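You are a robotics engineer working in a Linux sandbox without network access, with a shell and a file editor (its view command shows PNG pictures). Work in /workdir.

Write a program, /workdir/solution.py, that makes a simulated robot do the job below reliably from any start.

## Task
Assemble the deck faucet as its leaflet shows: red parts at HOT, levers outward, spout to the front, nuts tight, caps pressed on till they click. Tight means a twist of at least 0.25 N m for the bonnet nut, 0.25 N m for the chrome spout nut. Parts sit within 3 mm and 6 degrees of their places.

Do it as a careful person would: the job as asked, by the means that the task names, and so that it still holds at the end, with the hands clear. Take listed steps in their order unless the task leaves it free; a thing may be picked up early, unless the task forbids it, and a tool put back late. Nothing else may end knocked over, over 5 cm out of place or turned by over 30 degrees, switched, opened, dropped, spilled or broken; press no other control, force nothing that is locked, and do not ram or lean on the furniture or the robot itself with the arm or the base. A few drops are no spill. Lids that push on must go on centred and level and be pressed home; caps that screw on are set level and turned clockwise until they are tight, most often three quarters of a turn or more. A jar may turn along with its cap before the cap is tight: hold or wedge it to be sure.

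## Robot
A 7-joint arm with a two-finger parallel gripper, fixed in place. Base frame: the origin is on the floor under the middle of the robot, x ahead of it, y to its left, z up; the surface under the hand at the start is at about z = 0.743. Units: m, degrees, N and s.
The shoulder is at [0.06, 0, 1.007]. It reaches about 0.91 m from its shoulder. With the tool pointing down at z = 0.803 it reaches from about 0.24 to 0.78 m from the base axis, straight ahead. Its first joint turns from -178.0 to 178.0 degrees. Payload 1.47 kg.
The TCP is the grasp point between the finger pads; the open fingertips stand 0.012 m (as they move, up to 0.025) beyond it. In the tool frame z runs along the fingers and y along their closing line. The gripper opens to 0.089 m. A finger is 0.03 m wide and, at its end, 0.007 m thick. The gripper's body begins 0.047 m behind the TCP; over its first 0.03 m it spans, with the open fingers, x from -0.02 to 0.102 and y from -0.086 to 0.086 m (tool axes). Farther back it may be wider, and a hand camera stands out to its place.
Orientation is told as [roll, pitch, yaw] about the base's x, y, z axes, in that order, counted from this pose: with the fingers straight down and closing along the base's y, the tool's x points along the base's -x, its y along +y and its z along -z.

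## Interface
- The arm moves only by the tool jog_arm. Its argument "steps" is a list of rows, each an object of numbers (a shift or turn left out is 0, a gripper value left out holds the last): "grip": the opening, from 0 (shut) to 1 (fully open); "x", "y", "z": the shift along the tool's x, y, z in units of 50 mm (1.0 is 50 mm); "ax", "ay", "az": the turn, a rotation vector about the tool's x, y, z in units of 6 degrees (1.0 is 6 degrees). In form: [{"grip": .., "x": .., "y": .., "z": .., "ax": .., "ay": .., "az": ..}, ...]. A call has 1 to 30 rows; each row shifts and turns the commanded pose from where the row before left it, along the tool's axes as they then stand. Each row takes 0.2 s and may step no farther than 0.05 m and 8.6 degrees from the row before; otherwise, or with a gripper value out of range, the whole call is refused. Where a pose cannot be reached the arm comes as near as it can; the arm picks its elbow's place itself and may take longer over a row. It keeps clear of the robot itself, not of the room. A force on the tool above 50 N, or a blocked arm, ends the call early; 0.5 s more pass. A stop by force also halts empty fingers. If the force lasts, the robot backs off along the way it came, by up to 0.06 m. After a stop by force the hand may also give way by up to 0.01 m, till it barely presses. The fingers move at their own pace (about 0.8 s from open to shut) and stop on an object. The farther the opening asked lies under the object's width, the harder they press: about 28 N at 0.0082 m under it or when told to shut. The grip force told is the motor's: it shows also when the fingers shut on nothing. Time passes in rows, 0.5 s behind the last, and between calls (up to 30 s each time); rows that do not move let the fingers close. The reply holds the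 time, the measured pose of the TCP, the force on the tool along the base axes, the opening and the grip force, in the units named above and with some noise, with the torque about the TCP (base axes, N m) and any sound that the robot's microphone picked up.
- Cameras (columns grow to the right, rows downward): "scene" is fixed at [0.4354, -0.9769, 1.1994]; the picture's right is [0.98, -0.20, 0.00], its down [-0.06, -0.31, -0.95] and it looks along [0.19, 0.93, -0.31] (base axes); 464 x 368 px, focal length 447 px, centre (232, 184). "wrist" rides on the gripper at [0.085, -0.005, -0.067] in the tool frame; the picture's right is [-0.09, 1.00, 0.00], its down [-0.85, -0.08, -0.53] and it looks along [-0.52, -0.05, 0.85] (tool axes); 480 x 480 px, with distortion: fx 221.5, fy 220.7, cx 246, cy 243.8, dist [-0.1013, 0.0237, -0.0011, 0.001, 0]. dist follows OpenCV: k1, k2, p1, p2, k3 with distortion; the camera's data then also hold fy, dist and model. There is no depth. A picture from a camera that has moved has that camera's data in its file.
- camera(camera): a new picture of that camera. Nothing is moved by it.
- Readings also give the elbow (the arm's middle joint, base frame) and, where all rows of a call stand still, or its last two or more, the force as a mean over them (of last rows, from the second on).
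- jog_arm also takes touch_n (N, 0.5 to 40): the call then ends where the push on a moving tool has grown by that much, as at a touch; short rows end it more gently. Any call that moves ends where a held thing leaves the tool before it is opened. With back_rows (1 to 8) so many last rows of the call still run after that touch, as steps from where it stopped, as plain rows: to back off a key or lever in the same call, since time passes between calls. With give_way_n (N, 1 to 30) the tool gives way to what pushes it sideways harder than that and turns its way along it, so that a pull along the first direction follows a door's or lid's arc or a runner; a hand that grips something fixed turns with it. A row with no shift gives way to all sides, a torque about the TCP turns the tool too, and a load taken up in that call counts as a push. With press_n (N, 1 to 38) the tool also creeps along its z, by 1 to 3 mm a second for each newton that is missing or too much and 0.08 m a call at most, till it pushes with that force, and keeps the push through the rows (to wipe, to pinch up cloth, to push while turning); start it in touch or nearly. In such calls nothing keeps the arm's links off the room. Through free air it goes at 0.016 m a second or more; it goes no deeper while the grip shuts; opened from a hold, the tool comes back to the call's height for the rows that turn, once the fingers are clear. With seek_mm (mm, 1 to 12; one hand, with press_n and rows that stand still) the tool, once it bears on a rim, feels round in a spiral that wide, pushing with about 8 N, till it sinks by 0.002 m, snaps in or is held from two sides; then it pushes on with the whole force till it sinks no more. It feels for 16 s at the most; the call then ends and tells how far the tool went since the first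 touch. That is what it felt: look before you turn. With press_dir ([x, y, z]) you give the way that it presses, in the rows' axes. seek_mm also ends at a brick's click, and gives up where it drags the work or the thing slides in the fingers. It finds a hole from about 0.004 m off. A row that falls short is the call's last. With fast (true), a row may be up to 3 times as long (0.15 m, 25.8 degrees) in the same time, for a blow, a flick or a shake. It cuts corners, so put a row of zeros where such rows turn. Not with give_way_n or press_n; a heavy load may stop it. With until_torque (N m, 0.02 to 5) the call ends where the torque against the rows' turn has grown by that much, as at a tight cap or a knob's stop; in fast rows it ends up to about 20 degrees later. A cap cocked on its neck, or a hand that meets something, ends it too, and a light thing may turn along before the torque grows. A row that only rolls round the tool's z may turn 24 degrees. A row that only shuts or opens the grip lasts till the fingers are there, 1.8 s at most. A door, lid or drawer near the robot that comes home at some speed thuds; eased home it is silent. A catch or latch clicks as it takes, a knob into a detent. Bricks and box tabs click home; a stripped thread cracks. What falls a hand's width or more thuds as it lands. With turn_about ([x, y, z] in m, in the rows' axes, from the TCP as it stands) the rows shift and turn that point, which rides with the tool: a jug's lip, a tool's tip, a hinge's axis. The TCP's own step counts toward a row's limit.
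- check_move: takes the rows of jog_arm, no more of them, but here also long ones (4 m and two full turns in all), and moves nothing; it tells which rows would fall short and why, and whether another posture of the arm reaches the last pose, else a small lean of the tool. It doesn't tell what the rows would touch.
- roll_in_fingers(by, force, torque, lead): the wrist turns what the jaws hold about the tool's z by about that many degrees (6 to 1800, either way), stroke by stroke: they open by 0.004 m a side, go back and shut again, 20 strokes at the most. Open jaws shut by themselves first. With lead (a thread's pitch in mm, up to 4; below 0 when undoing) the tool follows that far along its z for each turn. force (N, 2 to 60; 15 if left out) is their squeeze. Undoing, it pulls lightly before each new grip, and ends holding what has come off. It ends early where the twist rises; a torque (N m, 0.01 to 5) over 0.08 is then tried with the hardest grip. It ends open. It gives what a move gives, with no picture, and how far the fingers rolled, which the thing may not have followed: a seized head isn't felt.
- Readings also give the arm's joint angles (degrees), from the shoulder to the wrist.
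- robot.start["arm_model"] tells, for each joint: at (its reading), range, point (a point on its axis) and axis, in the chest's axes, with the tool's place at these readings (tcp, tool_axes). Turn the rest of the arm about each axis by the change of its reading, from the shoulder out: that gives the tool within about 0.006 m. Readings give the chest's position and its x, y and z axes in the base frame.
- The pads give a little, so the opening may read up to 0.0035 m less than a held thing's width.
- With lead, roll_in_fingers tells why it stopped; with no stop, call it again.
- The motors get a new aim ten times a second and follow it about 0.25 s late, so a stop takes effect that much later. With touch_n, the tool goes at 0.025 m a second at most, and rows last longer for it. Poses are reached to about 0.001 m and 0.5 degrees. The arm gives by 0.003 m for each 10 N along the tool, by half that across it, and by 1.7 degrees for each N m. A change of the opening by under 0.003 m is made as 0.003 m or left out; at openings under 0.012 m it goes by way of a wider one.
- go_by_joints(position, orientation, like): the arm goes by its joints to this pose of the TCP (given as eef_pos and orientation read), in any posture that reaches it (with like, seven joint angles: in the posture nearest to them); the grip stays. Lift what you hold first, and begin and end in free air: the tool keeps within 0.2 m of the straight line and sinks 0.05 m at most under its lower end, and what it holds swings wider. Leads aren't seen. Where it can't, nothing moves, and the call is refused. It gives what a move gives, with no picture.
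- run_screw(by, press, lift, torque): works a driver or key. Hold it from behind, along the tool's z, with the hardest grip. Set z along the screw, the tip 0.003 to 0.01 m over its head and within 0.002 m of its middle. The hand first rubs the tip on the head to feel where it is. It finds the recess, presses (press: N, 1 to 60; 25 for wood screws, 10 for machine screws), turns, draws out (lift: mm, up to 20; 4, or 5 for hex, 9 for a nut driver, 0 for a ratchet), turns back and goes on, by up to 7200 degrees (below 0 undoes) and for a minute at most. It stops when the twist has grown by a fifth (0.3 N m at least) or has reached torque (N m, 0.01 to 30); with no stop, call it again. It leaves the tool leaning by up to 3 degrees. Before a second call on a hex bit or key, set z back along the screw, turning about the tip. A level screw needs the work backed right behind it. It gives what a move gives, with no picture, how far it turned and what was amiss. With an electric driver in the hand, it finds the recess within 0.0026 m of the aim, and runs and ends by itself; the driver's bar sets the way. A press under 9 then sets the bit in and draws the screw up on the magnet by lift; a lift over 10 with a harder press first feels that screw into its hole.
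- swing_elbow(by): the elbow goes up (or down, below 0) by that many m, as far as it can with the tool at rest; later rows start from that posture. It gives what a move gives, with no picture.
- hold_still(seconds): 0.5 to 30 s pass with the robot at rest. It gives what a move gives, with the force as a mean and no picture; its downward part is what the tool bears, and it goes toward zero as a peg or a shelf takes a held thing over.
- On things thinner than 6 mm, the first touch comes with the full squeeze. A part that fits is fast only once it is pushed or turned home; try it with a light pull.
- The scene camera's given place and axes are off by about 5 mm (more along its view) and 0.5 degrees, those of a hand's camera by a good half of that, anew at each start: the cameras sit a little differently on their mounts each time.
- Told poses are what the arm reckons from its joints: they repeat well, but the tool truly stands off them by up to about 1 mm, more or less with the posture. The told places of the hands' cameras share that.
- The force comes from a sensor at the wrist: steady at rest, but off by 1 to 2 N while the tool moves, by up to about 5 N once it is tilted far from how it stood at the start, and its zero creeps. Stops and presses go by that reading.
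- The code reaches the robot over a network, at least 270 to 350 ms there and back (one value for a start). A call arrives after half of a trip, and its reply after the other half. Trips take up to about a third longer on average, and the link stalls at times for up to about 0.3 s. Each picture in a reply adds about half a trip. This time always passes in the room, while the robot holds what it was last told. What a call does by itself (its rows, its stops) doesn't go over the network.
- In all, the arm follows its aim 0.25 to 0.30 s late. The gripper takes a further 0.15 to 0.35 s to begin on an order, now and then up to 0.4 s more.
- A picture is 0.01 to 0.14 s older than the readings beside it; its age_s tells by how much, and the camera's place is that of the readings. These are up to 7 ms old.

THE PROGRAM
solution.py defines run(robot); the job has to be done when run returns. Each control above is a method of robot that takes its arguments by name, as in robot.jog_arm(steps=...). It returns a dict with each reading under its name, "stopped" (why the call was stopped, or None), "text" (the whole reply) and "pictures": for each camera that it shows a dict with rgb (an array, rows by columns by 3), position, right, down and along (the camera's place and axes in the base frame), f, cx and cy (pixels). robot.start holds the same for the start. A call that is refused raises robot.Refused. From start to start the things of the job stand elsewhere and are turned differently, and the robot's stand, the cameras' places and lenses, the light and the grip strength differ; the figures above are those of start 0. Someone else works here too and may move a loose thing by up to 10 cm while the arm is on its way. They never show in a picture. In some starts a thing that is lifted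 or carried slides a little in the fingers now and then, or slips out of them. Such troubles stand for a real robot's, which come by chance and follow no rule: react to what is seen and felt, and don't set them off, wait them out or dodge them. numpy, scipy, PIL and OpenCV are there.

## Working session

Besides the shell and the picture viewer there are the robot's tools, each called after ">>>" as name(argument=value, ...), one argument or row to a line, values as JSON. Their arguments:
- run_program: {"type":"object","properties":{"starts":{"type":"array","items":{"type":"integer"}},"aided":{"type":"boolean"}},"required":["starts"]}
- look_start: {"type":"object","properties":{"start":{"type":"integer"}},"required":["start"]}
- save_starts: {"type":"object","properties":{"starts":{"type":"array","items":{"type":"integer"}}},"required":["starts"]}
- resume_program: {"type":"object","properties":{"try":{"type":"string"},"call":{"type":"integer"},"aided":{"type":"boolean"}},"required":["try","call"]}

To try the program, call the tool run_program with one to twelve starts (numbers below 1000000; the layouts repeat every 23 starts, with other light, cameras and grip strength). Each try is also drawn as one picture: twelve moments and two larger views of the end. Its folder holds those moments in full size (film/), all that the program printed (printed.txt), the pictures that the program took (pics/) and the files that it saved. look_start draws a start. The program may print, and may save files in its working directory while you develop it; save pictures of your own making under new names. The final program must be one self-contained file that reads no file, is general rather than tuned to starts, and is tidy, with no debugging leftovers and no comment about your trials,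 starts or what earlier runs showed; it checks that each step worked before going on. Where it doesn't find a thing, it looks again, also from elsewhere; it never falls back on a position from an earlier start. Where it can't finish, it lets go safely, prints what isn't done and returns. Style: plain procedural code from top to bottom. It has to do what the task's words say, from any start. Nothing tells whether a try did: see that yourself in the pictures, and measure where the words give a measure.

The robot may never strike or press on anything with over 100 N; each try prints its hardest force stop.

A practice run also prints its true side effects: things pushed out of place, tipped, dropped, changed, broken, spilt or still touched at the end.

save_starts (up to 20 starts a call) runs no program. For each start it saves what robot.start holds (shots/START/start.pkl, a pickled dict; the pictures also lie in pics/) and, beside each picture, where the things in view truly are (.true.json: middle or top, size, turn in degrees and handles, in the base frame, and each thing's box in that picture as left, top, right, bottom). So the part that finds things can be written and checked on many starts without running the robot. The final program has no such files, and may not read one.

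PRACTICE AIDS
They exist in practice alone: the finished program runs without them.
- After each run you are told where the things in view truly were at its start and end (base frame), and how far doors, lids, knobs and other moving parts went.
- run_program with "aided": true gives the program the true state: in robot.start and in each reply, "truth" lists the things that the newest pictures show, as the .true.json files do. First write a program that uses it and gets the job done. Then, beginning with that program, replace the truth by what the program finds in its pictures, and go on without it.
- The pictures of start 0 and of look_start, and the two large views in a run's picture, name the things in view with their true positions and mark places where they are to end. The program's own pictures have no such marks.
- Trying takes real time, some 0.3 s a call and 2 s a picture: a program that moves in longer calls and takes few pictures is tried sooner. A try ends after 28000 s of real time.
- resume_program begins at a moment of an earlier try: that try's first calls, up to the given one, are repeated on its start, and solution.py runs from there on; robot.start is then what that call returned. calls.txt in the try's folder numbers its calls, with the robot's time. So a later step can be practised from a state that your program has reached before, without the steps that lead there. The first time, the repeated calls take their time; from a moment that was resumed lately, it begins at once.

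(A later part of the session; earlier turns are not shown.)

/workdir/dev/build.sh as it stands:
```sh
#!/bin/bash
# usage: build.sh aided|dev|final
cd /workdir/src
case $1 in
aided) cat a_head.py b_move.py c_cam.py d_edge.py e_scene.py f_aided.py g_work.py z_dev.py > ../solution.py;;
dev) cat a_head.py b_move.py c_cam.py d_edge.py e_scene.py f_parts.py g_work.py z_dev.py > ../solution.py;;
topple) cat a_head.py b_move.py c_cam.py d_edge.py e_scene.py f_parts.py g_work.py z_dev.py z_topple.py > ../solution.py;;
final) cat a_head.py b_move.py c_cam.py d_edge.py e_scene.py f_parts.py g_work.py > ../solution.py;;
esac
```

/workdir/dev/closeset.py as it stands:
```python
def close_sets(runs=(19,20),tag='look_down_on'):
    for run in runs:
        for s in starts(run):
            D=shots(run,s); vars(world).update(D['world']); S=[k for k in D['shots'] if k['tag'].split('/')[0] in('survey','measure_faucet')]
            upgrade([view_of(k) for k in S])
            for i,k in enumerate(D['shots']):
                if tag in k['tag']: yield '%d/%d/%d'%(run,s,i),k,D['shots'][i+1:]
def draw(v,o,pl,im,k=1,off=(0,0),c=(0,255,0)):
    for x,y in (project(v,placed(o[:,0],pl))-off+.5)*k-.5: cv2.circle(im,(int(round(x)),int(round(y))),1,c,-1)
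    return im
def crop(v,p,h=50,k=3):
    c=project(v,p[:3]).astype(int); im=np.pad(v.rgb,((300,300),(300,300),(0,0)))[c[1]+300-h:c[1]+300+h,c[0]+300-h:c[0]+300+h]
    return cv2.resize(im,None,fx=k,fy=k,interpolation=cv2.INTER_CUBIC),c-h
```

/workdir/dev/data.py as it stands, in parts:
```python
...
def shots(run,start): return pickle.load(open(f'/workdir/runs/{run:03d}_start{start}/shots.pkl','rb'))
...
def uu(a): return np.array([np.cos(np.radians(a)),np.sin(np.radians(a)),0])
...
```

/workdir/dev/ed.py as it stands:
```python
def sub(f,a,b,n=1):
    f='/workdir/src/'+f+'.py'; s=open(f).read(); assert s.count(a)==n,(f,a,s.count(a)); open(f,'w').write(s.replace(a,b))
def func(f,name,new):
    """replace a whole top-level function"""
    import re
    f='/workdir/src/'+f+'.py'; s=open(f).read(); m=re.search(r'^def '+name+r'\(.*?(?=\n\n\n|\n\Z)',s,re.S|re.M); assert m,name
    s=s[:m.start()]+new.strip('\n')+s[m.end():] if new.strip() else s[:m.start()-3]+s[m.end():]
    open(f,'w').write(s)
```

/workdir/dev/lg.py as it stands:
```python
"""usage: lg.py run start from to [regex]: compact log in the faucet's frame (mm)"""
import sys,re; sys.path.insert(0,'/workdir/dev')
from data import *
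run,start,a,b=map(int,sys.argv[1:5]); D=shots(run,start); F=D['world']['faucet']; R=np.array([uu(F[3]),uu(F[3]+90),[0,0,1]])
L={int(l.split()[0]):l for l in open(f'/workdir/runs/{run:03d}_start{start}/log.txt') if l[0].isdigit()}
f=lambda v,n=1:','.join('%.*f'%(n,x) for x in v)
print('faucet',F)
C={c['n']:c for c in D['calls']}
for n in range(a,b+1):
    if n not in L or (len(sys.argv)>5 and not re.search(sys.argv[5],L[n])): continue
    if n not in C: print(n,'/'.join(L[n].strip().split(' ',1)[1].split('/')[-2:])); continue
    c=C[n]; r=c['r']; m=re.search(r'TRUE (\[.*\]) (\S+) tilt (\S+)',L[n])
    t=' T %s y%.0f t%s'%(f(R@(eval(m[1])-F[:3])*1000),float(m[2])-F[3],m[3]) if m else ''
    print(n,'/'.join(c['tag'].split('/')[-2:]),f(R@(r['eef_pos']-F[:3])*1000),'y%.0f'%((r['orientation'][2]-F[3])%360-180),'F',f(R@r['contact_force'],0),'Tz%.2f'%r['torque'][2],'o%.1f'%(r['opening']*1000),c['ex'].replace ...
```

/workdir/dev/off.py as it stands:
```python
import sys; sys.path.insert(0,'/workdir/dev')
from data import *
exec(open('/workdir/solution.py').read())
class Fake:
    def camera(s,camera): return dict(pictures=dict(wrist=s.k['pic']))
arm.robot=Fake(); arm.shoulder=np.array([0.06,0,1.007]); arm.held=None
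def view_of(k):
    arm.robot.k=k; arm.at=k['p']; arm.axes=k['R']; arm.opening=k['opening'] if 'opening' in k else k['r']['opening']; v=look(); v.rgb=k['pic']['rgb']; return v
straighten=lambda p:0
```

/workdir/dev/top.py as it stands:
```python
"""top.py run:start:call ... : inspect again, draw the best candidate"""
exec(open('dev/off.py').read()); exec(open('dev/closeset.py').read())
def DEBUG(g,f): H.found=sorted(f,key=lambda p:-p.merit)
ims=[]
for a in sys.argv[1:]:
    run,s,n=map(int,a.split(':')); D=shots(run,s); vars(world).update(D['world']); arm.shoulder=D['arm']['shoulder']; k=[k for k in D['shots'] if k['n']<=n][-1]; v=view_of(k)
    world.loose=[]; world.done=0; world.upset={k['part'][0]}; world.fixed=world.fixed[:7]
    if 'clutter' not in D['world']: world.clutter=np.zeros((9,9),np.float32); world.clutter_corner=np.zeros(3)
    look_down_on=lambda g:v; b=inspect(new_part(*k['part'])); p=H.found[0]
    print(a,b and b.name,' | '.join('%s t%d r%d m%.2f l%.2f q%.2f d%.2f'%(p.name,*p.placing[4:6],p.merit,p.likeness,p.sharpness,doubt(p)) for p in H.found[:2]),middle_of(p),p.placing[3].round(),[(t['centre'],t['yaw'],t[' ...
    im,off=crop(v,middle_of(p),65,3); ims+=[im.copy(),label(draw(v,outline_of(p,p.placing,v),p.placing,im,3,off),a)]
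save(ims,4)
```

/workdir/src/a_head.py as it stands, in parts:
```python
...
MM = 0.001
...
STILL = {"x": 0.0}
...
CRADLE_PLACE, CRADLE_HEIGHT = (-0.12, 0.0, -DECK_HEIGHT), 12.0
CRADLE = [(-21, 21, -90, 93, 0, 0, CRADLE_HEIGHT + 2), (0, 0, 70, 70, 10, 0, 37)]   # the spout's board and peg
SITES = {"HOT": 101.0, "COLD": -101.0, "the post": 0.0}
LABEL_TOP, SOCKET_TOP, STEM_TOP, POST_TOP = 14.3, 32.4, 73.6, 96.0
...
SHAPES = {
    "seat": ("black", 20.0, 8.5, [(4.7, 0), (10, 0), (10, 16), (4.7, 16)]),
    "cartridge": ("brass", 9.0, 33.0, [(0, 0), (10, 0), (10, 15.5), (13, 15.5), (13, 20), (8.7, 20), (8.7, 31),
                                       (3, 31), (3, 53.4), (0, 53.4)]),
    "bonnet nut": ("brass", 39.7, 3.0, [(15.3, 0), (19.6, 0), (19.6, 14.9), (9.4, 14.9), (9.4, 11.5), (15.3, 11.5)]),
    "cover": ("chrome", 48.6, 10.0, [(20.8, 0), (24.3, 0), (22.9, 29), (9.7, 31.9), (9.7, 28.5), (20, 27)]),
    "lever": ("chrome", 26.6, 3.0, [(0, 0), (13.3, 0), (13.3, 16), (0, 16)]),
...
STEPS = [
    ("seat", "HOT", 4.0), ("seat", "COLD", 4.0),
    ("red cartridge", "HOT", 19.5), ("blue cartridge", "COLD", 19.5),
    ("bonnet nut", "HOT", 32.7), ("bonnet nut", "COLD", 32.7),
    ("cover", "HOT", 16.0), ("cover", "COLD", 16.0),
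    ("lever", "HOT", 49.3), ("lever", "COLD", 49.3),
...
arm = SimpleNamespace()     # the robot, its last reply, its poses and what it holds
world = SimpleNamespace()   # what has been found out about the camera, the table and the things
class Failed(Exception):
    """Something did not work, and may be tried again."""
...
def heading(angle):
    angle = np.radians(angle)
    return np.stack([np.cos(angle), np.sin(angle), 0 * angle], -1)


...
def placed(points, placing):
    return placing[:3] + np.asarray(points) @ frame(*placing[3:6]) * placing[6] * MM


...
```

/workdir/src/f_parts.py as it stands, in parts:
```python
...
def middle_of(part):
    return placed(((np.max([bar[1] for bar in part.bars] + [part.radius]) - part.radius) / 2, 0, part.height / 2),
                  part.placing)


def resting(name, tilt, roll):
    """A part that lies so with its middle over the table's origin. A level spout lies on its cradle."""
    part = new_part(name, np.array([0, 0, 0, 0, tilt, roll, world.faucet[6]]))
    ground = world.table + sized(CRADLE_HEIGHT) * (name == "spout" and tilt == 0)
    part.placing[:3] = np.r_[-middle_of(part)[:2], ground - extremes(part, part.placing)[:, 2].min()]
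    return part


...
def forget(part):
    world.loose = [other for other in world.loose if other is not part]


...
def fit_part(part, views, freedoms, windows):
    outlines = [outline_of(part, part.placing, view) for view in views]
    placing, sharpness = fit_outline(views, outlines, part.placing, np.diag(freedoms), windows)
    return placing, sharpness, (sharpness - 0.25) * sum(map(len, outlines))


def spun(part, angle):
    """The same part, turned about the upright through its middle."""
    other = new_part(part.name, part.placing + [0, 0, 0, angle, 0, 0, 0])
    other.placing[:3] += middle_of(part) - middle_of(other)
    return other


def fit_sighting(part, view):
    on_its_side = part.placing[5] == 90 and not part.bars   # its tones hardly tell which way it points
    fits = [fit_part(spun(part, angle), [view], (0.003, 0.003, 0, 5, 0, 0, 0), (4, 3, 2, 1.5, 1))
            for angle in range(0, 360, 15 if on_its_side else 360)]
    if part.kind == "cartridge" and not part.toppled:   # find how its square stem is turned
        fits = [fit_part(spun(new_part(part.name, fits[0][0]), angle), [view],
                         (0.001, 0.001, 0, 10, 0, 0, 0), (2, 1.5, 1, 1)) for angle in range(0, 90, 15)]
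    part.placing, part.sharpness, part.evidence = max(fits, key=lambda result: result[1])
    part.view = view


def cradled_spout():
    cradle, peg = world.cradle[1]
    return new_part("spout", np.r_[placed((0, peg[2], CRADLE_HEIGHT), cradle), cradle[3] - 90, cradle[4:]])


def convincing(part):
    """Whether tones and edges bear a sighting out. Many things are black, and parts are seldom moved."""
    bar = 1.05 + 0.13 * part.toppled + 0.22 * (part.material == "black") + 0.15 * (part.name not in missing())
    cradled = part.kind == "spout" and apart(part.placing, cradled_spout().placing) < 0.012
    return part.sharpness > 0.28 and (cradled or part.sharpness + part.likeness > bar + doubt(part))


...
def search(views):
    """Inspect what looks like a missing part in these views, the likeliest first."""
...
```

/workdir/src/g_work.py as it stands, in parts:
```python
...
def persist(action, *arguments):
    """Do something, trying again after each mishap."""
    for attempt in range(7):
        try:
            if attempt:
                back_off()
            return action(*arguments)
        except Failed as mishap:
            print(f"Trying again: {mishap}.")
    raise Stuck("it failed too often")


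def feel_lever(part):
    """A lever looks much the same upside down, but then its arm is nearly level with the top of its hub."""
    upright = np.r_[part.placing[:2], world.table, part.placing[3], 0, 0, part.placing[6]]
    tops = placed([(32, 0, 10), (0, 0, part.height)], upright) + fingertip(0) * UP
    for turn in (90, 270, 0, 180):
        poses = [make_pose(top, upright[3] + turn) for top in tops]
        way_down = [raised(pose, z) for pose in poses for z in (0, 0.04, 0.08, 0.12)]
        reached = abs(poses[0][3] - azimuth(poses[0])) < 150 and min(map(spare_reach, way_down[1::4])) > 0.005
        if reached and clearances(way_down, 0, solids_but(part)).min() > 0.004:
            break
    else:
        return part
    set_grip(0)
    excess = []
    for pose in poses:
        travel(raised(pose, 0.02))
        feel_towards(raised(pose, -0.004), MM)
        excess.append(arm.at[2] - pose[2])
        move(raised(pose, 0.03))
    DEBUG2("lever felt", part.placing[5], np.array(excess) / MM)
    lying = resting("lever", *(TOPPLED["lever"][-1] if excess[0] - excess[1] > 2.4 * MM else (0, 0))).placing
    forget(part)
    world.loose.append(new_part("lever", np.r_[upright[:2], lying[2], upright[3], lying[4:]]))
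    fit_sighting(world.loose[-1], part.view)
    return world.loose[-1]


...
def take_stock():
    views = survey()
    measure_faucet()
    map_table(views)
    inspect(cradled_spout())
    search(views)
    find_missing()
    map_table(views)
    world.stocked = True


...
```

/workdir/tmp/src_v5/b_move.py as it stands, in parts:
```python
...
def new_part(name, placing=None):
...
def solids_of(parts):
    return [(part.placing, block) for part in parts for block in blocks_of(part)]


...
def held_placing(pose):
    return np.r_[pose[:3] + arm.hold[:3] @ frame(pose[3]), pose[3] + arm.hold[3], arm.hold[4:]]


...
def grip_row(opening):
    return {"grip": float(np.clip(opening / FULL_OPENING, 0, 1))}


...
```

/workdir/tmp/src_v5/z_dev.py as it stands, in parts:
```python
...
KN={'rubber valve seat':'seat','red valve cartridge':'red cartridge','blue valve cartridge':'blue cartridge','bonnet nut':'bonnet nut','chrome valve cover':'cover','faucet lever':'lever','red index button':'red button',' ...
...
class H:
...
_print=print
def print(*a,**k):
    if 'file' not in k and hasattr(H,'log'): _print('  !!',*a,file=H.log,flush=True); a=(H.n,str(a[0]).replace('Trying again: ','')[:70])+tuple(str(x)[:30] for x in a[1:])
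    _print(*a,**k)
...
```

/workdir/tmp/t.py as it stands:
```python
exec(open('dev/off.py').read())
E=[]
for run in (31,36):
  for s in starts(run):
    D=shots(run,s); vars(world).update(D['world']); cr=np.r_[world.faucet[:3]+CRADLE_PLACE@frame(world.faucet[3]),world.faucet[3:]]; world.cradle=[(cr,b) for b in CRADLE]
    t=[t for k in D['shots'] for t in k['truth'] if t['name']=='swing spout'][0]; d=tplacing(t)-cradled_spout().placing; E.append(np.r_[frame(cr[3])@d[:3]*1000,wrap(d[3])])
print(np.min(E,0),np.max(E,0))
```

```bash
cd /workdir; dev/build.sh dev; sed -i 's/^print(np.min.*/print(np.round(E)[:,[0,1,3]].astype(int).tolist())/' tmp/t.py; python3 tmp/t.py; grep -B1 'cover r90' runs/037_start68/log.txt | grep picture | cut -d' ' -f1 | tr '\n' ' '; sed -i 's/middle_of(p),65,3)/middle_of(p),78,2.5)/; s/im,3,off/im,2.5,off/' dev/top.py; python3 dev/top.py 37:68:40 37:68:61 37:68:145 37:68:166
```

```text
[[-1, -2, -5], [0, -2, -8], [0, -3, 0], [0, -3, 0], [1, -2, 0], [3, -31, -6], [0, -3, 0], [1, -3, 0], [-1, -3, 0], [1, -3, 0], [0, -2, 0], [-1, -3, 0], [-1, -2, 0], [0, -3, -5], [1, -3, 0], [0, -2, -5], [1, -3, 0], [0, -3, 0], [0, -3, 0], [-1, -3, 0], [-1, -2, 1], [-1, -2, 0], [0, -3, -8], [-1, -2, 1]]
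36 40 59 61 80 82 101 103 122 124 143 145 164 166 37:68:40 None cover t0 r90 m1.56 l0.79 q0.33 d0.00 | spout nut t0 r0 m1.24 l0.60 q0.17 d0.00 [ 0.4027 -0.3907  0.7605] 420.0 [([0.401, -0.394, 0.761], 63.0, 90)]
37:68:61 None cover t0 r90 m1.58 l0.79 q0.37 d0.00 | spout nut t0 r0 m1.23 l0.60 q0.15 d0.00 [ 0.3986 -0.3984  0.7605] 425.0 [([0.401, -0.394, 0.761], 63.0, 90)]
37:68:145 None cover t0 r90 m1.57 l0.79 q0.35 d0.00 | spout nut t0 r0 m1.24 l0.60 q0.17 d0.00 [ 0.3966 -0.3975  0.7605] 600.0 [([0.401, -0.394, 0.761], 63.0, 90)]
37:68:166 None cover t0 r90 m1.55 l0.79 q0.33 d0.00 | spout nut t0 r0 m1.25 l0.60 q0.17 d0.00 [ 0.3985 -0.3933  0.7605] 603.0 [([0.401, -0.394, 0.761], 63.0, 90)]
```

View /workdir/tmp/s.png

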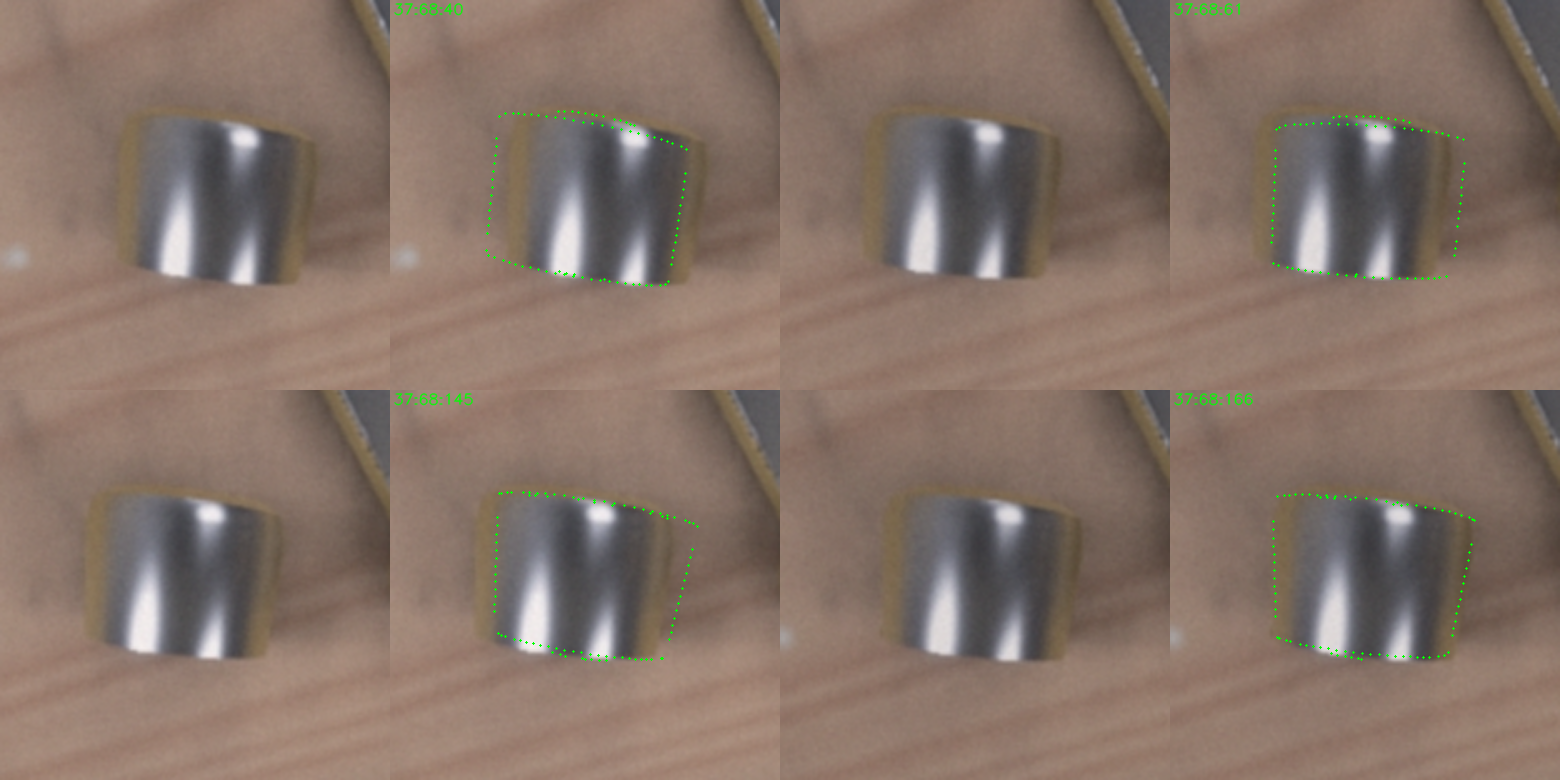

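```bash
cd /workdir; cat > tmp/t2.py <<'EOF'
exec(open('dev/off.py').read())
C=[]
for a in '37:68:40 37:68:61 37:68:36 36:68:342 36:64:173 36:64:193'.split()+['38:64:%d'%n for n in (55,70)]:
    run,s,n=map(int,a.split(':')); D=shots(run,s); k=[k for k in D['shots'] if k['n']<=n and 'look_down' in k['tag']][-1]
    t=[t for t in k['truth'] if KN.get(t['name'])=='cover' and t['tilt']>50][0]; C.append(({x:D['world'][x] for x in('mount','table','faucet')},view_of(k),t))
for roll in (87,90,93,96):
  for gain in (1,1.02,1.04):
    out=[]
    for W,v,t in C:
        vars(world).update(W); world.faucet=W['faucet']*[1,1,1,1,1,1,gain]; qs=[]
        for flip in (0,180):
            p=spun(resting('cover',0,roll),t['yaw']+flip); p.placing[:2]+=t['centre'][:2]
            qs.append(max(fit_part(new_part('cover',p.placing+[dx,dy,0,0,0,0,0]),[v],(0.003,0.003,0,5,0,0,0),(4,3,2,1.5,1))[1] for dx in(-.001,.001) for dy in (-.001,.001)))
        out.append('%.2f/%.2f'%tuple(qs))
    print(roll,gain,*out)
EOF
python3 tmp/t2.py
```

```text
Traceback (most recent call last):
  File "/workdir/tmp/t2.py", line 5, in <module>
    t=[t for t in k['truth'] if KN.get(t['name'])=='cover' and t['tilt']>50][0]; C.append(({x:D['world'][x] for x in('mount','table','faucet')},view_of(k),t))
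                                                                                                                                                ~~~~~~~^^^
  File "<string>", line 8, in view_of
  File "<string>", line 452, in look
  File "<string>", line 426, in project
AttributeError: 'types.SimpleNamespace' object has no attribute 'mount'
```

```bash
cd /workdir; sed -i 's/D=shots(run,s); k=/D=shots(run,s); vars(world).update(D["world"]); k=/' tmp/t2.py; python3 tmp/t2.py
```

```text
87 1 0.35/0.32 0.34/0.31 0.35/0.30 0.35/0.30 0.46/0.51 0.44/0.51 0.46/0.52 0.39/0.46
87 1.02 0.44/0.39 0.44/0.40 0.39/0.35 0.42/0.35 0.51/0.54 0.50/0.53 0.51/0.54 0.47/0.51
87 1.04 0.25/0.24 0.26/0.24 0.28/0.22 0.30/0.24 0.51/0.52 0.52/0.54 0.51/0.54 0.39/0.42
90 1 0.30/0.32 0.32/0.33 0.40/0.29 0.40/0.29 0.45/0.49 0.45/0.51 0.49/0.52 0.38/0.43
90 1.02 0.43/0.44 0.44/0.45 0.43/0.37 0.44/0.38 0.49/0.57 0.50/0.55 0.52/0.57 0.48/0.52
90 1.04 0.34/0.31 0.34/0.34 0.34/0.26 0.34/0.27 0.50/0.57 0.52/0.55 0.54/0.58 0.42/0.51
93 1 0.33/0.26 0.36/0.26 0.33/0.30 0.34/0.31 0.43/0.49 0.45/0.47 0.46/0.48 0.39/0.42
93 1.02 0.42/0.44 0.42/0.42 0.42/0.37 0.43/0.40 0.49/0.54 0.49/0.54 0.47/0.54 0.51/0.50
93 1.04 0.38/0.42 0.40/0.42 0.40/0.36 0.42/0.36 0.53/0.55 0.51/0.58 0.53/0.59 0.51/0.50
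96 1 0.27/0.26 0.28/0.25 0.34/0.30 0.34/0.32 0.43/0.42 0.42/0.42 0.44/0.47 0.38/0.43
96 1.02 0.40/0.40 0.40/0.38 0.39/0.37 0.41/0.37 0.47/0.46 0.45/0.48 0.45/0.52 0.49/0.49
96 1.04 0.40/0.41 0.42/0.41 0.37/0.35 0.37/0.36 0.50/0.48 0.49/0.48 0.51/0.53 0.49/0.51
```

```bash
cd /workdir; cat > tmp/t3.py <<'EOF'
exec(open('tmp/t2.py').read().split('for roll')[0])
U=[]
for s in (64,66,68,70,72,74):
    D=shots(36,s); vars(world).update(D['world'])
    for k in [k for k in D['shots'] if 'look_again' in k['tag'] and k['part'][0]=='cover'][:2]: U.append(({x:D['world'][x] for x in('mount','table','faucet')},view_of(k),k['part'][1]))
def score(sec):
    SHAPES['cover']=SHAPES['cover'][:3]+(sec,); a=[];b=[];m=[]
    for W,v,t in C:
        vars(world).update(W); qs=[]
        for flip in (0,180):
            p=spun(resting('cover',0,90),t['yaw']+flip); p.placing[:2]+=t['centre'][:2]
            qs.append(fit_part(p,[v],(0.003,0.003,0,5,0,0,0),(4,3,2,1.5,1))[1])
        a.append(max(qs)); m.append(qs[0]-qs[1])
    for W,v,pl in U:
        vars(world).update(W); b.append(fit_part(new_part('cover',pl),[v],(0.003,0.003,0,5,0,0,0),(4,3,2,1.5,1))[1])
    return np.mean(a),np.mean(b),np.round(m,2)
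x=np.array([20.8,24.3,22.9,29,9.7,31.9]); mk=lambda x:[(x[0],0),(x[1],0),(x[2],x[3]),(x[4],x[5]),(x[4],28.5),(20,27)]
best=score(mk(x)); print(best)
for it in range(3):
    for i in (1,2,3,5):
        for d in (0.4,-0.4):
            y=x.copy(); y[i]+=d; s=score(mk(y))
            if s[0]+s[1]>best[0]+best[1]: x,best=y,s; break
print(x,best)
EOF
python3 tmp/t3.py
```

```text
(np.float64(0.4087207910956236), np.float64(0.6297456244129213), array([-0.01, -0.  ,  0.12,  0.12, -0.07, -0.06, -0.01, -0.08]))
[20.8 24.7 22.9 29.8  9.7 31.5] (np.float64(0.48683508177596074), np.float64(0.6371873086364624), array([-0.01,  0.02,  0.05,  0.04,  0.02, -0.02, -0.  , -0.  ]))
```

```bash
cd /workdir; cat > tmp/e.py <<'EOF'
exec(open('dev/ed.py').read())
sub('a_head','(24.3, 0), (22.9, 29), (9.7, 31.9)','(24.7, 0), (22.9, 29.8), (9.7, 31.6)')
func('f_parts','spun','''
def spun(part, angle, shift=0):
    """The same part, turned about the upright through its middle and shifted along its x."""
    other = new_part(part.name, part.placing + [0, 0, 0, angle, 0, 0, 0])
    other.placing[:3] += middle_of(part) - middle_of(other) + shift * heading(other.placing[3])
    return other
''')
func('f_parts','fit_sighting','''
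def fit_sighting(part, view):
    starts = [part]
    if part.placing[5] == 90 and not part.bars:   # on its side, its tones hardly tell which way it points
        starts = [spun(part, angle, shift * MM) for angle in range(0, 360, 15) for shift in (-3, 0, 3)]
    fits = [fit_part(start, [view], (0.003, 0.003, 0, 5, 0, 0, 0), (4, 3, 2, 1.5, 1)) for start in starts]
    if part.kind == "cartridge" and not part.toppled:   # find how its square stem is turned
        fits = [fit_part(spun(new_part(part.name, fits[0][0]), angle), [view],
                         (0.001, 0.001, 0, 10, 0, 0, 0), (2, 1.5, 1, 1)) for angle in range(0, 90, 15)]
    part.placing, part.sharpness, part.evidence = max(fits, key=lambda result: result[1])
    part.view = view
''')
sub('f_parts','1.05 + 0.13 * part.toppled','1.05 + 0.08 * part.toppled')
func('f_parts','cradled_spout','''
def cradled_spout():
    cradle = world.cradle[0][0]
    return new_part("spout", np.r_[placed(CRADLED_HUB, cradle), cradle[3] - 90, cradle[4:]])
''')
sub('f_parts','cradled_spout().placing) < 0.012','cradled_spout().placing) < 0.025')
sub('a_head','SITES = {','CRADLED_HUB = (0, 57, CRADLE_HEIGHT)\nSITES = {')
EOF
python3 tmp/e.py; dev/build.sh dev; time python3 dev/top.py 37:68:40 37:68:61 37:68:145 37:68:166 | cut -c1-200
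cat > src/z_stress.py <<'EOF'
# stress test: every part is let fall once on its way to the faucet
import zlib
class Z: drop=False; rng=None; lost=[]
_jog=jog
def jog(rows,**o):
    f=sys._getframe(1)
    if Z.drop and arm.held and f.f_code.co_name=='travel' and f.f_back.f_code.co_name=='set_on':
        Z.drop=False; k=int(Z.rng.integers(0,max(len(rows)-4,1))); rows=[dict(r) for r in rows[:k+5]]; rows[k].update(grip_row(arm.opening+0.02))
        part,arm.held=arm.held,None; _jog(rows); _jog([STILL]*6); H.last=part.name
        part.placing=held_placing(arm.pose); world.upset.add(part.name); raise Failed('DROP '+part.name)
    return _jog(rows,**o)
def print(*a,**k):
    _print(*a,**k) if 'file' in k else _print('  !!',*a,file=H.log,flush=True)
_persist=persist
def persist(action,*a):
    if action is not fit: return _persist(action,*a)
    if Z.rng is None: Z.rng=np.random.default_rng(zlib.crc32(world.faucet.tobytes()))
    world.upset=set(); world.bad_grasps=[]; Z.drop=True; n0=H.n; done=world.done
    if a[1] in Z.lost and a[0] not in ('bonnet nut','cover'):
        world.done+=1; P=[p for p in world.loose if p.name==a[0]]
        if P: forget(P[0]); world.fixed+=solids_of(P[:1])
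        return
    try: _persist(action,*a); print('STEP ok',a[0],n0,H.n)
    except Stuck as e:
        print('STEP BAD',a[0],n0,H.n,e); _print(n0,H.n,a[0],str(e)[:40]); _persist(back_off); world.done=done+1
        if 'cartridge' in a[0] or a[0] in ('lever','spout','spout nut'): Z.lost.append(a[1])
        P=[p for p in world.loose if p.name==a[0]]
        if len(P)>[s[0] for s in STEPS[world.done:]].count(a[0]): forget(P[-1]); world.fixed+=solids_of(P[-1:])
EOF
sed -i 's/^final)/stress) cat a_head.py b_move.py c_cam.py d_edge.py e_scene.py f_parts.py g_work.py z_dev.py z_stress.py > ..\/solution.py;;\nfinal)/' dev/build.sh; dev/build.sh stress
```

```text
37:68:40 cover cover t0 r90 m1.63 l0.79 q0.49 d0.00 | spout nut t0 r0 m1.25 l0.60 q0.17 d0.00 [ 0.3987 -0.3936  0.7609] 242.0 [([0.401, -0.394, 0.761], 63.0, 90)]
37:68:61 cover cover t0 r90 m1.63 l0.79 q0.49 d0.00 | spout nut t0 r0 m1.23 l0.60 q0.13 d0.00 [ 0.3988 -0.3934  0.7609] 243.0 [([0.401, -0.394, 0.761], 63.0, 90)]
37:68:145 cover cover t0 r90 m1.63 l0.79 q0.47 d0.00 | spout nut t0 r0 m1.25 l0.60 q0.18 d0.00 [ 0.3987 -0.3937  0.7609] 242.0 [([0.401, -0.394, 0.761], 63.0, 90)]
37:68:166 cover cover t0 r90 m1.63 l0.79 q0.48 d0.00 | spout nut t0 r0 m1.26 l0.60 q0.18 d0.00 [ 0.3985 -0.3935  0.7609] 602.0 [([0.401, -0.394, 0.761], 63.0, 90)]
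real	0m4.971s
user	0m4.993s
sys	0m0.184s
```

>>> run_program(
  starts=[76,77],
  aided=true,
)

```text
start 76: the program ran to its end; ended at 2456 s after 1026 calls; force stops 0; side effects: faucet spout was dropped, not set down; picture: runs/039_start76/film.png
truly, at the start (base frame, m): rubber valve seat middle [0.536, 0.174, 0.744], turned -94.0 degrees; red valve cartridge middle [0.682, -0.201, 0.763], turned -55.0 degrees; chrome valve cover middle [0.689, 0.192, 0.752], turned -111.0 degrees; faucet lever middle [0.624, 0.363, 0.744], turned -20.0 degrees; white bearing ring middle [0.479, 0.111, 0.74], turned -120.0 degrees; rubber valve seat middle [0.714, -0.256, 0.744], turned -98.0 degrees; blue valve cartridge middle [0.613, 0.161, 0.763], turned -140.0 degrees; chrome valve cover middle [0.754, -0.293, 0.752], turned -65.0 degrees; faucet lever middle [0.638, -0.441, 0.744], turned 12.0 degrees; white bearing ring middle [0.498, -0.16, 0.74], turned -45.0 degrees; swing spout middle [0.533, -0.038, 0.771], turned 6.0 degrees; bonnet nut middle [0.578, 0.199, 0.744], turned -53.0 degrees; red index button middle [0.582, 0.272, 0.742], turned -64.0 degrees; bonnet nut middle [0.669, -0.269, 0.744], turned -69.0 degrees; blue index button middle [0.648, -0.335, 0.742], turned -64.0 degrees; chrome spout nut middle [0.808, 0.235, 0.742], turned -97.0 degrees
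truly, at the end (base frame, m): rubber valve seat middle [0.641, 0.074, 0.808], turned -83.0 degrees; red valve cartridge middle [0.614, 0.047, 0.749], turned 5.0 degrees; chrome valve cover middle [0.643, 0.074, 0.828], turned 112.0 degrees; faucet lever middle [0.667, -0.152, 0.853], turned -84.0 degrees; white bearing ring middle [0.479, 0.111, 0.74], turned -120.0 degrees; rubber valve seat middle [0.885, -0.515, 0.744], turned 108.0 degrees; chrome valve cover middle [0.663, -0.126, 0.828], turned -37.0 degrees; faucet lever middle [0.638, -0.441, 0.744], turned 12.0 degrees; white bearing ring middle [0.653, -0.026, 0.824], turned -28.0 degrees; swing spout middle [0.565, 0.011, 0.758], turned 15.0 degrees; bonnet nut middle [0.642, 0.073, 0.831], turned 25.0 degrees; red index button middle [0.582, 0.272, 0.742], turned -64.0 degrees; blue index button middle [0.664, -0.126, 0.868], turned -67.0 degrees; chrome spout nut middle [0.663, 0.271, 0.742], turned -91.0 degrees; black dome cap middle [0.597, -0.216, 0.744], turned -85.0 degrees
176 249 seat the seat was not found
250 300 red cartridge it failed too often
970 1021 spout it failed too often

start 77: the program ran to its end; ended at 3045 s after 1328 calls; force stops 0; side effects: none; picture: runs/039_start77/film.png
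truly, at the start (base frame, m): rubber valve seat middle [0.533, 0.05, 0.745], turned -101.0 degrees; red valve cartridge middle [0.726, 0.127, 0.764], turned -76.0 degrees; chrome valve cover middle [0.758, -0.049, 0.753], turned -73.0 degrees; faucet lever middle [0.659, 0.186, 0.745], turned 8.0 degrees; white bearing ring middle [0.523, -0.027, 0.741], turned -86.0 degrees; rubber valve seat middle [0.651, 0.042, 0.745], turned -99.0 degrees; blue valve cartridge middle [0.664, -0.402, 0.764], turned -131.0 degrees; chrome valve cover middle [0.649, -0.526, 0.753], turned -89.0 degrees; faucet lever middle [0.537, -0.529, 0.745], turned -27.0 degrees; white bearing ring middle [0.54, -0.319, 0.741], turned -95.0 degrees; swing spout middle [0.526, -0.182, 0.772], turned -11.0 degrees; bonnet nut middle [0.609, -0.385, 0.744], turned -125.0 degrees; red index button middle [0.597, 0.011, 0.743], turned -63.0 degrees; bonnet nut middle [0.468, -0.423, 0.744], turned -127.0 degrees; blue index button middle [0.583, -0.48, 0.743], turned -127.0 degrees; chrome spout nut middle [0.869, 0.013, 0.743], turned -150.0 degrees
truly, at the end (base frame, m): 
435 506 bonnet nut it failed too often
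854 1157 red button the red button cannot be taken upright
1258 1323 spout the spout was not found
```

```bash
cd /workdir; python3 dev/end.py 39; grep -h '!!' runs/039_start7[67]/log.txt | grep -v DROP | cut -c6-90 | sed 's/Trying again: //' | tr '\n' '|'
```

```text
39 76 10 sea-1 car-0 nut-1 nut-1 cov-0 cov-0 lev-1 but-0 rin-0 rin+38
39 77 12 sea-0 sea-0 car-1 car-1 nut-1 cov+1 cov+1 lev+0 lev-1 but+1 rin+14 rin+38
STEP ok seat 109 176|STEP BAD seat 176 249 the seat was not found|the hand cannot get at the red cartridge.|the hand cannot get at the red cartridge.|the hand cannot get at the red cartridge.|the hand cannot get at the red cartridge.|the hand cannot get at the red cartridge.|the hand cannot get at the red cartridge.|STEP BAD red cartridge 250 300 it failed too often|STEP ok blue cartridge 301 384|STEP ok bonnet nut 384 484|the bonnet nut is no longer where it was.|the bonnet nut is not where it was.|STEP ok bonnet nut 484 594|STEP ok cover 594 668|STEP ok cover 668 711|the lever is not where it was.|STEP ok lever 711 845|STEP ok blue button 845 923|STEP ok ring 923 970|the hand cannot get at the spout.|the hand cannot get at the spout.|the hand cannot get at the spout.|the hand cannot get at the spout.|the hand cannot get at the spout.|the hand cannot get at the spout.|STEP BAD spout 970 1021 it failed too often|STEP ok seat 122 192|STEP ok seat 192 270|the red cartridge slipped out of the fingers.|STEP ok red cartridge 270 388|STEP ok blue cartridge 388 435|the fingers met something over the bonnet nut.|the fingers met something over the bonnet nut.|the fingers met something over the bonnet nut.|the fingers met something over the bonnet nut.|the hand cannot get at the bonnet nut.|the fingers met something over the bonnet nut.|STEP BAD bonnet nut 435 506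 it failed too often|the bonnet nut slipped out of the fingers.|STEP ok bonnet nut 507 608|STEP ok cover 608 663|the cover is no longer where it was.|the cover is not where it was.|STEP ok cover 663 732|STEP ok lever 732 805|STEP ok lever 805 854|the red button is not where it was.|the red button is not where it was.|the red button is not where it was.|STEP BAD red button 854 1157 the red button cannot be taken upright|STEP ok blue button 1158 1211|STEP ok ring 1211 1258|STEP BAD spout 1258 1323 the spout was not found|
```

```bash
cd /workdir; cat > dev/drops.py <<'EOF'
"""drops.py run...: where each dropped part landed, and how its step went"""
import sys,re; sys.path.insert(0,'/workdir/dev')
from data import *
for run in map(int,sys.argv[1:]):
  for s in starts(run):
    F=shots(run,s)['world']['faucet']; R=np.array([uu(F[3]),uu(F[3]+90),[0,0,1]]); T=''; out=[]; land=''; tr=0
    for l in open(f'/workdir/runs/{run:03d}_start{s}/log.txt'):
        if l[0].isdigit():
            m=re.search(r'TRUE (\[.*\]) (\S+) tilt (\S+)',l); T='%s t%s'%(','.join('%.0f'%x for x in R@(eval(m[1])-F[:3])*1000),m[3]) if m else '?'
        elif 'DROP' in l or 'slipped' in l: land+=' ('+T+')'
        elif 'Trying' in l: tr+=1
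        elif 'STEP' in l: m=re.search(r'STEP (\S+) (\D+) (\d+) (\d+)',l); out.append('%s%s %s-%s%s%s'%('BAD '*(m[1]!='ok'),m[2],m[3],m[4],land,' x%d'%tr*(tr>0))); land=''; tr=0
    print(run,s,'; '.join(out))
EOF
python3 dev/drops.py 39; python3 dev/lg.py 39 77 854 1157 'close_on|stand_up/move' | cut -c1-130; sed -n '/^854 /,/^1157 /p' runs/039_start77/log.txt | grep 'guess red button' | cut -c1-140
```

```text
39 76 seat 109-176 (-110,211,-51 t90); BAD seat 176-249 (-1,101,11 t0); BAD red cartridge 250-300 (-56,53,-50 t104) x6; blue cartridge 301-384 (100,-1,-50 t104); bonnet nut 384-484 (-42,252,-53 t180); bonnet nut 484-594 (-12,-242,-53 t0) x2; cover 594-668 (24,255,-45 t180); cover 668-711 (-165,-197,-45 t0); lever 711-845 (47,335,-50 t90) x1; blue button 845-923 (-4,-225,-55 t180); ring 923-970 (-176,-78,-57 t0); BAD spout 970-1021 (-83,47,-39 t2) x6
39 77 seat 122-192 (-31,282,-50 t90); seat 192-270 (0,100,12 t0); red cartridge 270-388 (-3,252,-47 t90) (-173,299,-50 t106); blue cartridge 388-435 (-193,-59,-33 t0); BAD bonnet nut 435-506 (-79,-66,-40 t90) x6; bonnet nut 507-608 (-133,-243,-53 t0) (-132,-245,-53 t0); cover 608-663 (98,175,-44 t0); cover 663-732 (-100,-272,-44 t0) x2; lever 732-805 (-50,369,-49 t90); lever 805-854 (-40,-285,-52 t0); BAD red button 854-1157 (-43,188,-54 t180) x3; blue button 1158-1211 (-5,-272,-54 t0); ring 1211-1258 (?); BAD spout 1258-1323 (?)
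faucet [  0.6433  -0.2062   0.7973 -10.5268   0.       0.       0.9934]
861 close_on/set_grip -85.8,205.6,-32.3 y10 F 1,1,-0 Tz-0.01 o21.5  T -85.2,205.1,-54.3 y-52 t0
890 close_on/set_grip -43.9,189.7,-33.8 y-25 F 0,1,-0 Tz-0.02 o21.1  T -43.7,189.4,-54.3 y47 t180
894 stand_up/move -162.7,269.0,-32.6 y21 F 0,1,-0 Tz-0.02 o21.1  T -162.2,269.1,-53.3 y93 t179
900 stand_up/move -143.0,276.1,-29.8 y21 F 0,0,-0 Tz0.01 o20.7  T -163.0,267.9,-42.3 y111 t90
906 stand_up/move -146.5,275.2,-30.6 y21 F 0,1,-0 Tz0.02 o0.0  T -192.7,263.4,-54.3 y44 t180
909 stand_up/move -146.2,274.8,29.0 y21 F 0,1,-0 Tz0.00 o44.1  T -192.7,263.4,-54.3 y44 t180
937 close_on/set_grip -192.5,263.1,-32.7 y20 F -0,1,1 Tz-0.01 o20.7  T -192.7,263.4,-54.3 y43 t179
941 stand_up/move -190.9,258.3,-31.7 y21 F 0,1,-0 Tz-0.02 o20.7  T -190.8,258.7,-53.3 y45 t179
947 stand_up/move -171.4,265.4,-29.8 y21 F 1,1,-0 Tz0.01 o21.1  T -191.6,257.5,-42.3 y111 t90
953 stand_up/move -174.8,264.7,-30.6 y21 F 0,1,-0 Tz0.05 o0.0  T -230.1,251.4,-54.3 y41 t180
956 stand_up/move -174.6,263.7,29.7 y21 F 0,1,-0 Tz0.03 o44.1  T -230.1,251.4,-54.3 y41 t180
984 close_on/set_grip -230.0,252.1,-33.6 y20 F 0,1,-0 Tz-0.01 o21.1  T -230.1,251.4,-54.3 y41 t180
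988 stand_up/move -218.8,247.6,-32.7 y21 F -0,1,-0 Tz-0.02 o21.1  T -219.2,247.3,-53.3 y41 t180
994 stand_up/move -198.7,255.0,-30.0 y21 F 0,1,-0 Tz0.02 o21.1  T -218.2,247.5,-41.3 y112 t90
1000 stand_up/move -204.1,252.9,-30.6 y21 F 0,0,-0 Tz0.01 o0.0  T -224.8,211.7,-54.3 y162 t180
1003 stand_up/move -203.8,253.1,29.7 y21 F 0,0,-0 Tz-0.02 o44.1  T -224.8,211.7,-54.3 y162 t180
1031 close_on/set_grip -225.2,211.1,-34.0 y15 F 0,1,-0 Tz0.00 o21.5  T -224.6,210.7,-54.3 y162 t180
1035 stand_up/move -219.0,247.2,-32.7 y21 F 0,1,-0 Tz-0.01 o21.5  T -218.2,247.5,-53.3 y168 t180
1041 stand_up/move -198.7,255.1,-30.0 y21 F 0,0,-0 Tz0.01 o21.5  T -218.2,247.5,-42.3 y112 t90
1047 stand_up/move -201.8,253.1,-30.0 y21 F 0,1,-0 Tz0.03 o19.9  T -221.8,244.8,-28.3 y113 t90
1050 stand_up/move -202.2,253.4,30.8 y21 F 0,1,-0 Tz0.04 o43.7  T -226.2,235.8,-49.3 y40 t90
1057 close_on/set_grip -225.5,234.5,-28.3 y-51 F 0,1,-0 Tz-0.01 o20.7  T -226.2,235.8,-49.3 y40 t90
1061 stand_up/move -218.6,247.5,-27.3 y21 F 0,1,-0 Tz-0.02 o20.7  T -220.2,247.1,-48.3 y112 t90
1067 stand_up/move -238.3,239.6,-31.9 y22 F -0,1,-0 Tz-0.11 o20.7  T -219.2,247.3,-40.3 y187 t180
1070 stand_up/move -238.6,239.6,28.2 y22 F -0,1,-0 Tz-0.10 o44.5  T -219.9,251.2,-54.3 y-165 t180
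1080 close_on/set_grip -219.2,251.1,-33.7 y20 F -0,1,-0 Tz-0.01 o21.5  T -219.0,251.4,-54.3 y-165 t180
1084 stand_up/move -218.8,247.1,-32.6 y21 F -0,1,-0 Tz-0.02 o21.5  T -219.2,247.3,-53.3 y-164 t180
1090 stand_up/move -198.8,255.2,-30.0 y21 F 0,0,-0 Tz-0.01 o21.5  T -219.2,247.3,-42.3 y112 t90
1096 stand_up/move -231.7,241.2,-30.4 y21 F -0,1,-0 Tz-0.09 o0.0  T -244.2,239.6,-54.3 y188 t180
1099 stand_up/move -233.3,241.6,29.3 y22 F 0,1,-1 Tz-0.08 o44.1  T -244.2,239.6,-54.3 y188 t180
1109 close_on/set_grip -244.2,238.8,-33.3 y20 F -0,0,-0 Tz-0.02 o21.1  T -244.0,238.6,-54.3 y188 t180
1113 stand_up/move -219.2,246.5,-32.2 y21 F 0,1,-0 Tz-0.01 o21.1  T -219.0,246.3,-53.3 y189 t180
1119 stand_up/move -198.6,254.6,-29.9 y21 F 0,0,-0 Tz0.00 o20.7  T -219.0,246.3,-40.3 y112 t90
1125 stand_up/move -233.7,240.8,-29.5 y21 F -0,1,-0 Tz-0.10 o0.0  T -244.7,236.5,-54.3 y-159 t180
1128 stand_up/move -233.9,241.4,30.3 y21 F -0,1,-0 Tz-0.10 o44.1  T -244.7,236.5,-54.3 y-159 t180
1138 close_on/set_grip -244.4,237.2,-33.0 y20 F -0,0,-0 Tz-0.01 o21.5  T -244.8,237.4,-54.3 y-159 t180
1142 stand_up/move -218.6,247.4,-32.1 y21 F -0,0,-0 Tz-0.01 o21.5  T -219.2,247.3,-53.3 y-158 t180
1148 stand_up/move -199.4,254.0,-30.0 y21 F 0,0,-0 Tz-0.01 o21.5  T -220.0,246.1,-41.3 y-142 t90
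1154 stand_up/move -232.7,242.2,-30.4 y21 F -0,0,-0 Tz-0.07 o0.0  T -243.5,235.7,-54.3 y-138 t180
1157 stand_up/move -233.3,241.4,29.7 y21 F -0,0,-0 Tz-0.09 o44.1  T -243.5,235.7,-54.3 y-138 t180
  guess red button 0.97 [0.597 0.011] -> red button r0 m1.97 l0.98 q0.79 e22 [0. 0.]
  guess red button 0.95 [ 0.636 -0.011] -> red button r180 m1.97 l0.97 q0.81 e33 [-1. -1.] | red button r0 m1.85 l0.95 q0.63 e17 [-1. -1.]
  guess red button 0.97 [ 0.635 -0.012] -> red button r180 m1.97 l0.98 q0.78 e22 [0. 0.] | red button r0 m1.90 l0.96 q0.70 e15 [0. 0.]
  guess red button 0.00 [0.532 0.088] -> red button r180 m1.43 l0.75 q0.17 e-4 [-23.  -1.] | red button r0 m1.39 l0.74 q0.10 e-6 [-23.  -0.]
  guess red button 0.97 [0.503 0.089] -> red button r180 m1.96 l0.96 q0.80 e33 [-1. -1.] | red button r0 m1.86 l0.94 q0.66 e18 [-1. -1.]
  guess red button 0.96 [0.502 0.088] -> red button r180 m1.98 l0.97 q0.81 e32 [ 0. -0.] | red button r0 m1.85 l0.95 q0.63 e15 [ 0. -0.]
  guess red button 0.00 [0.503 0.082] -> 
  guess red button 0.97 [0.463 0.084] -> red button r180 m1.97 l0.97 q0.80 e33 [-0. -0.] | red button r0 m1.85 l0.95 q0.65 e15 [-0. -0.]
  guess red button 0.97 [0.463 0.083] -> red button r180 m1.98 l0.98 q0.81 e34 [-0. -0.] | red button r0 m1.86 l0.95 q0.64 e17 [0. 0.]
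  guess red button 0.00 [0.473 0.077] -> red button r90 m1.24 l0.50 q0.27 e1 [-14. -35.] | red button r180 m1.08 l0.54 q0.14 e-6 [-13. -26.]
  guess red button 0.97 [0.463 0.044] -> red button r180 m1.96 l0.96 q0.80 e32 [-3. -1.] | red button r0 m1.85 l0.94 q0.66 e18 [-3. -1.]
  guess red button 0.96 [0.461 0.043] -> red button r180 m1.98 l0.97 q0.81 e33 [ 0. -0.] | red button r0 m1.84 l0.95 q0.62 e16 [ 0. -0.]
  guess red button 0.00 [0.473 0.077] -> red button r90 m1.76 l0.89 q0.53 e10 [-11.  -5.] | red button r0 m1.59 l0.87 q0.30 e2 [ -9. -10.]
  guess red button 0.00 [0.473 0.077] -> red button r180 m1.98 l0.98 q0.81 e32 [0. 4.] | red button r0 m1.86 l0.96 q0.64 e17 [0. 4.]
  guess red button 0.00 [0.473 0.077] -> red button r180 m1.91 l0.92 q0.78 e31 [-26.  -3.] | red button r0 m1.76 l0.90 q0.56 e11 [-26.  -3.]
  guess red button 0.00 [0.473 0.077] -> red button r180 m1.88 l0.89 q0.77 e30 [-27.  -5.] | red button r0 m1.74 l0.87 q0.57 e13 [-27.  -5.]
```

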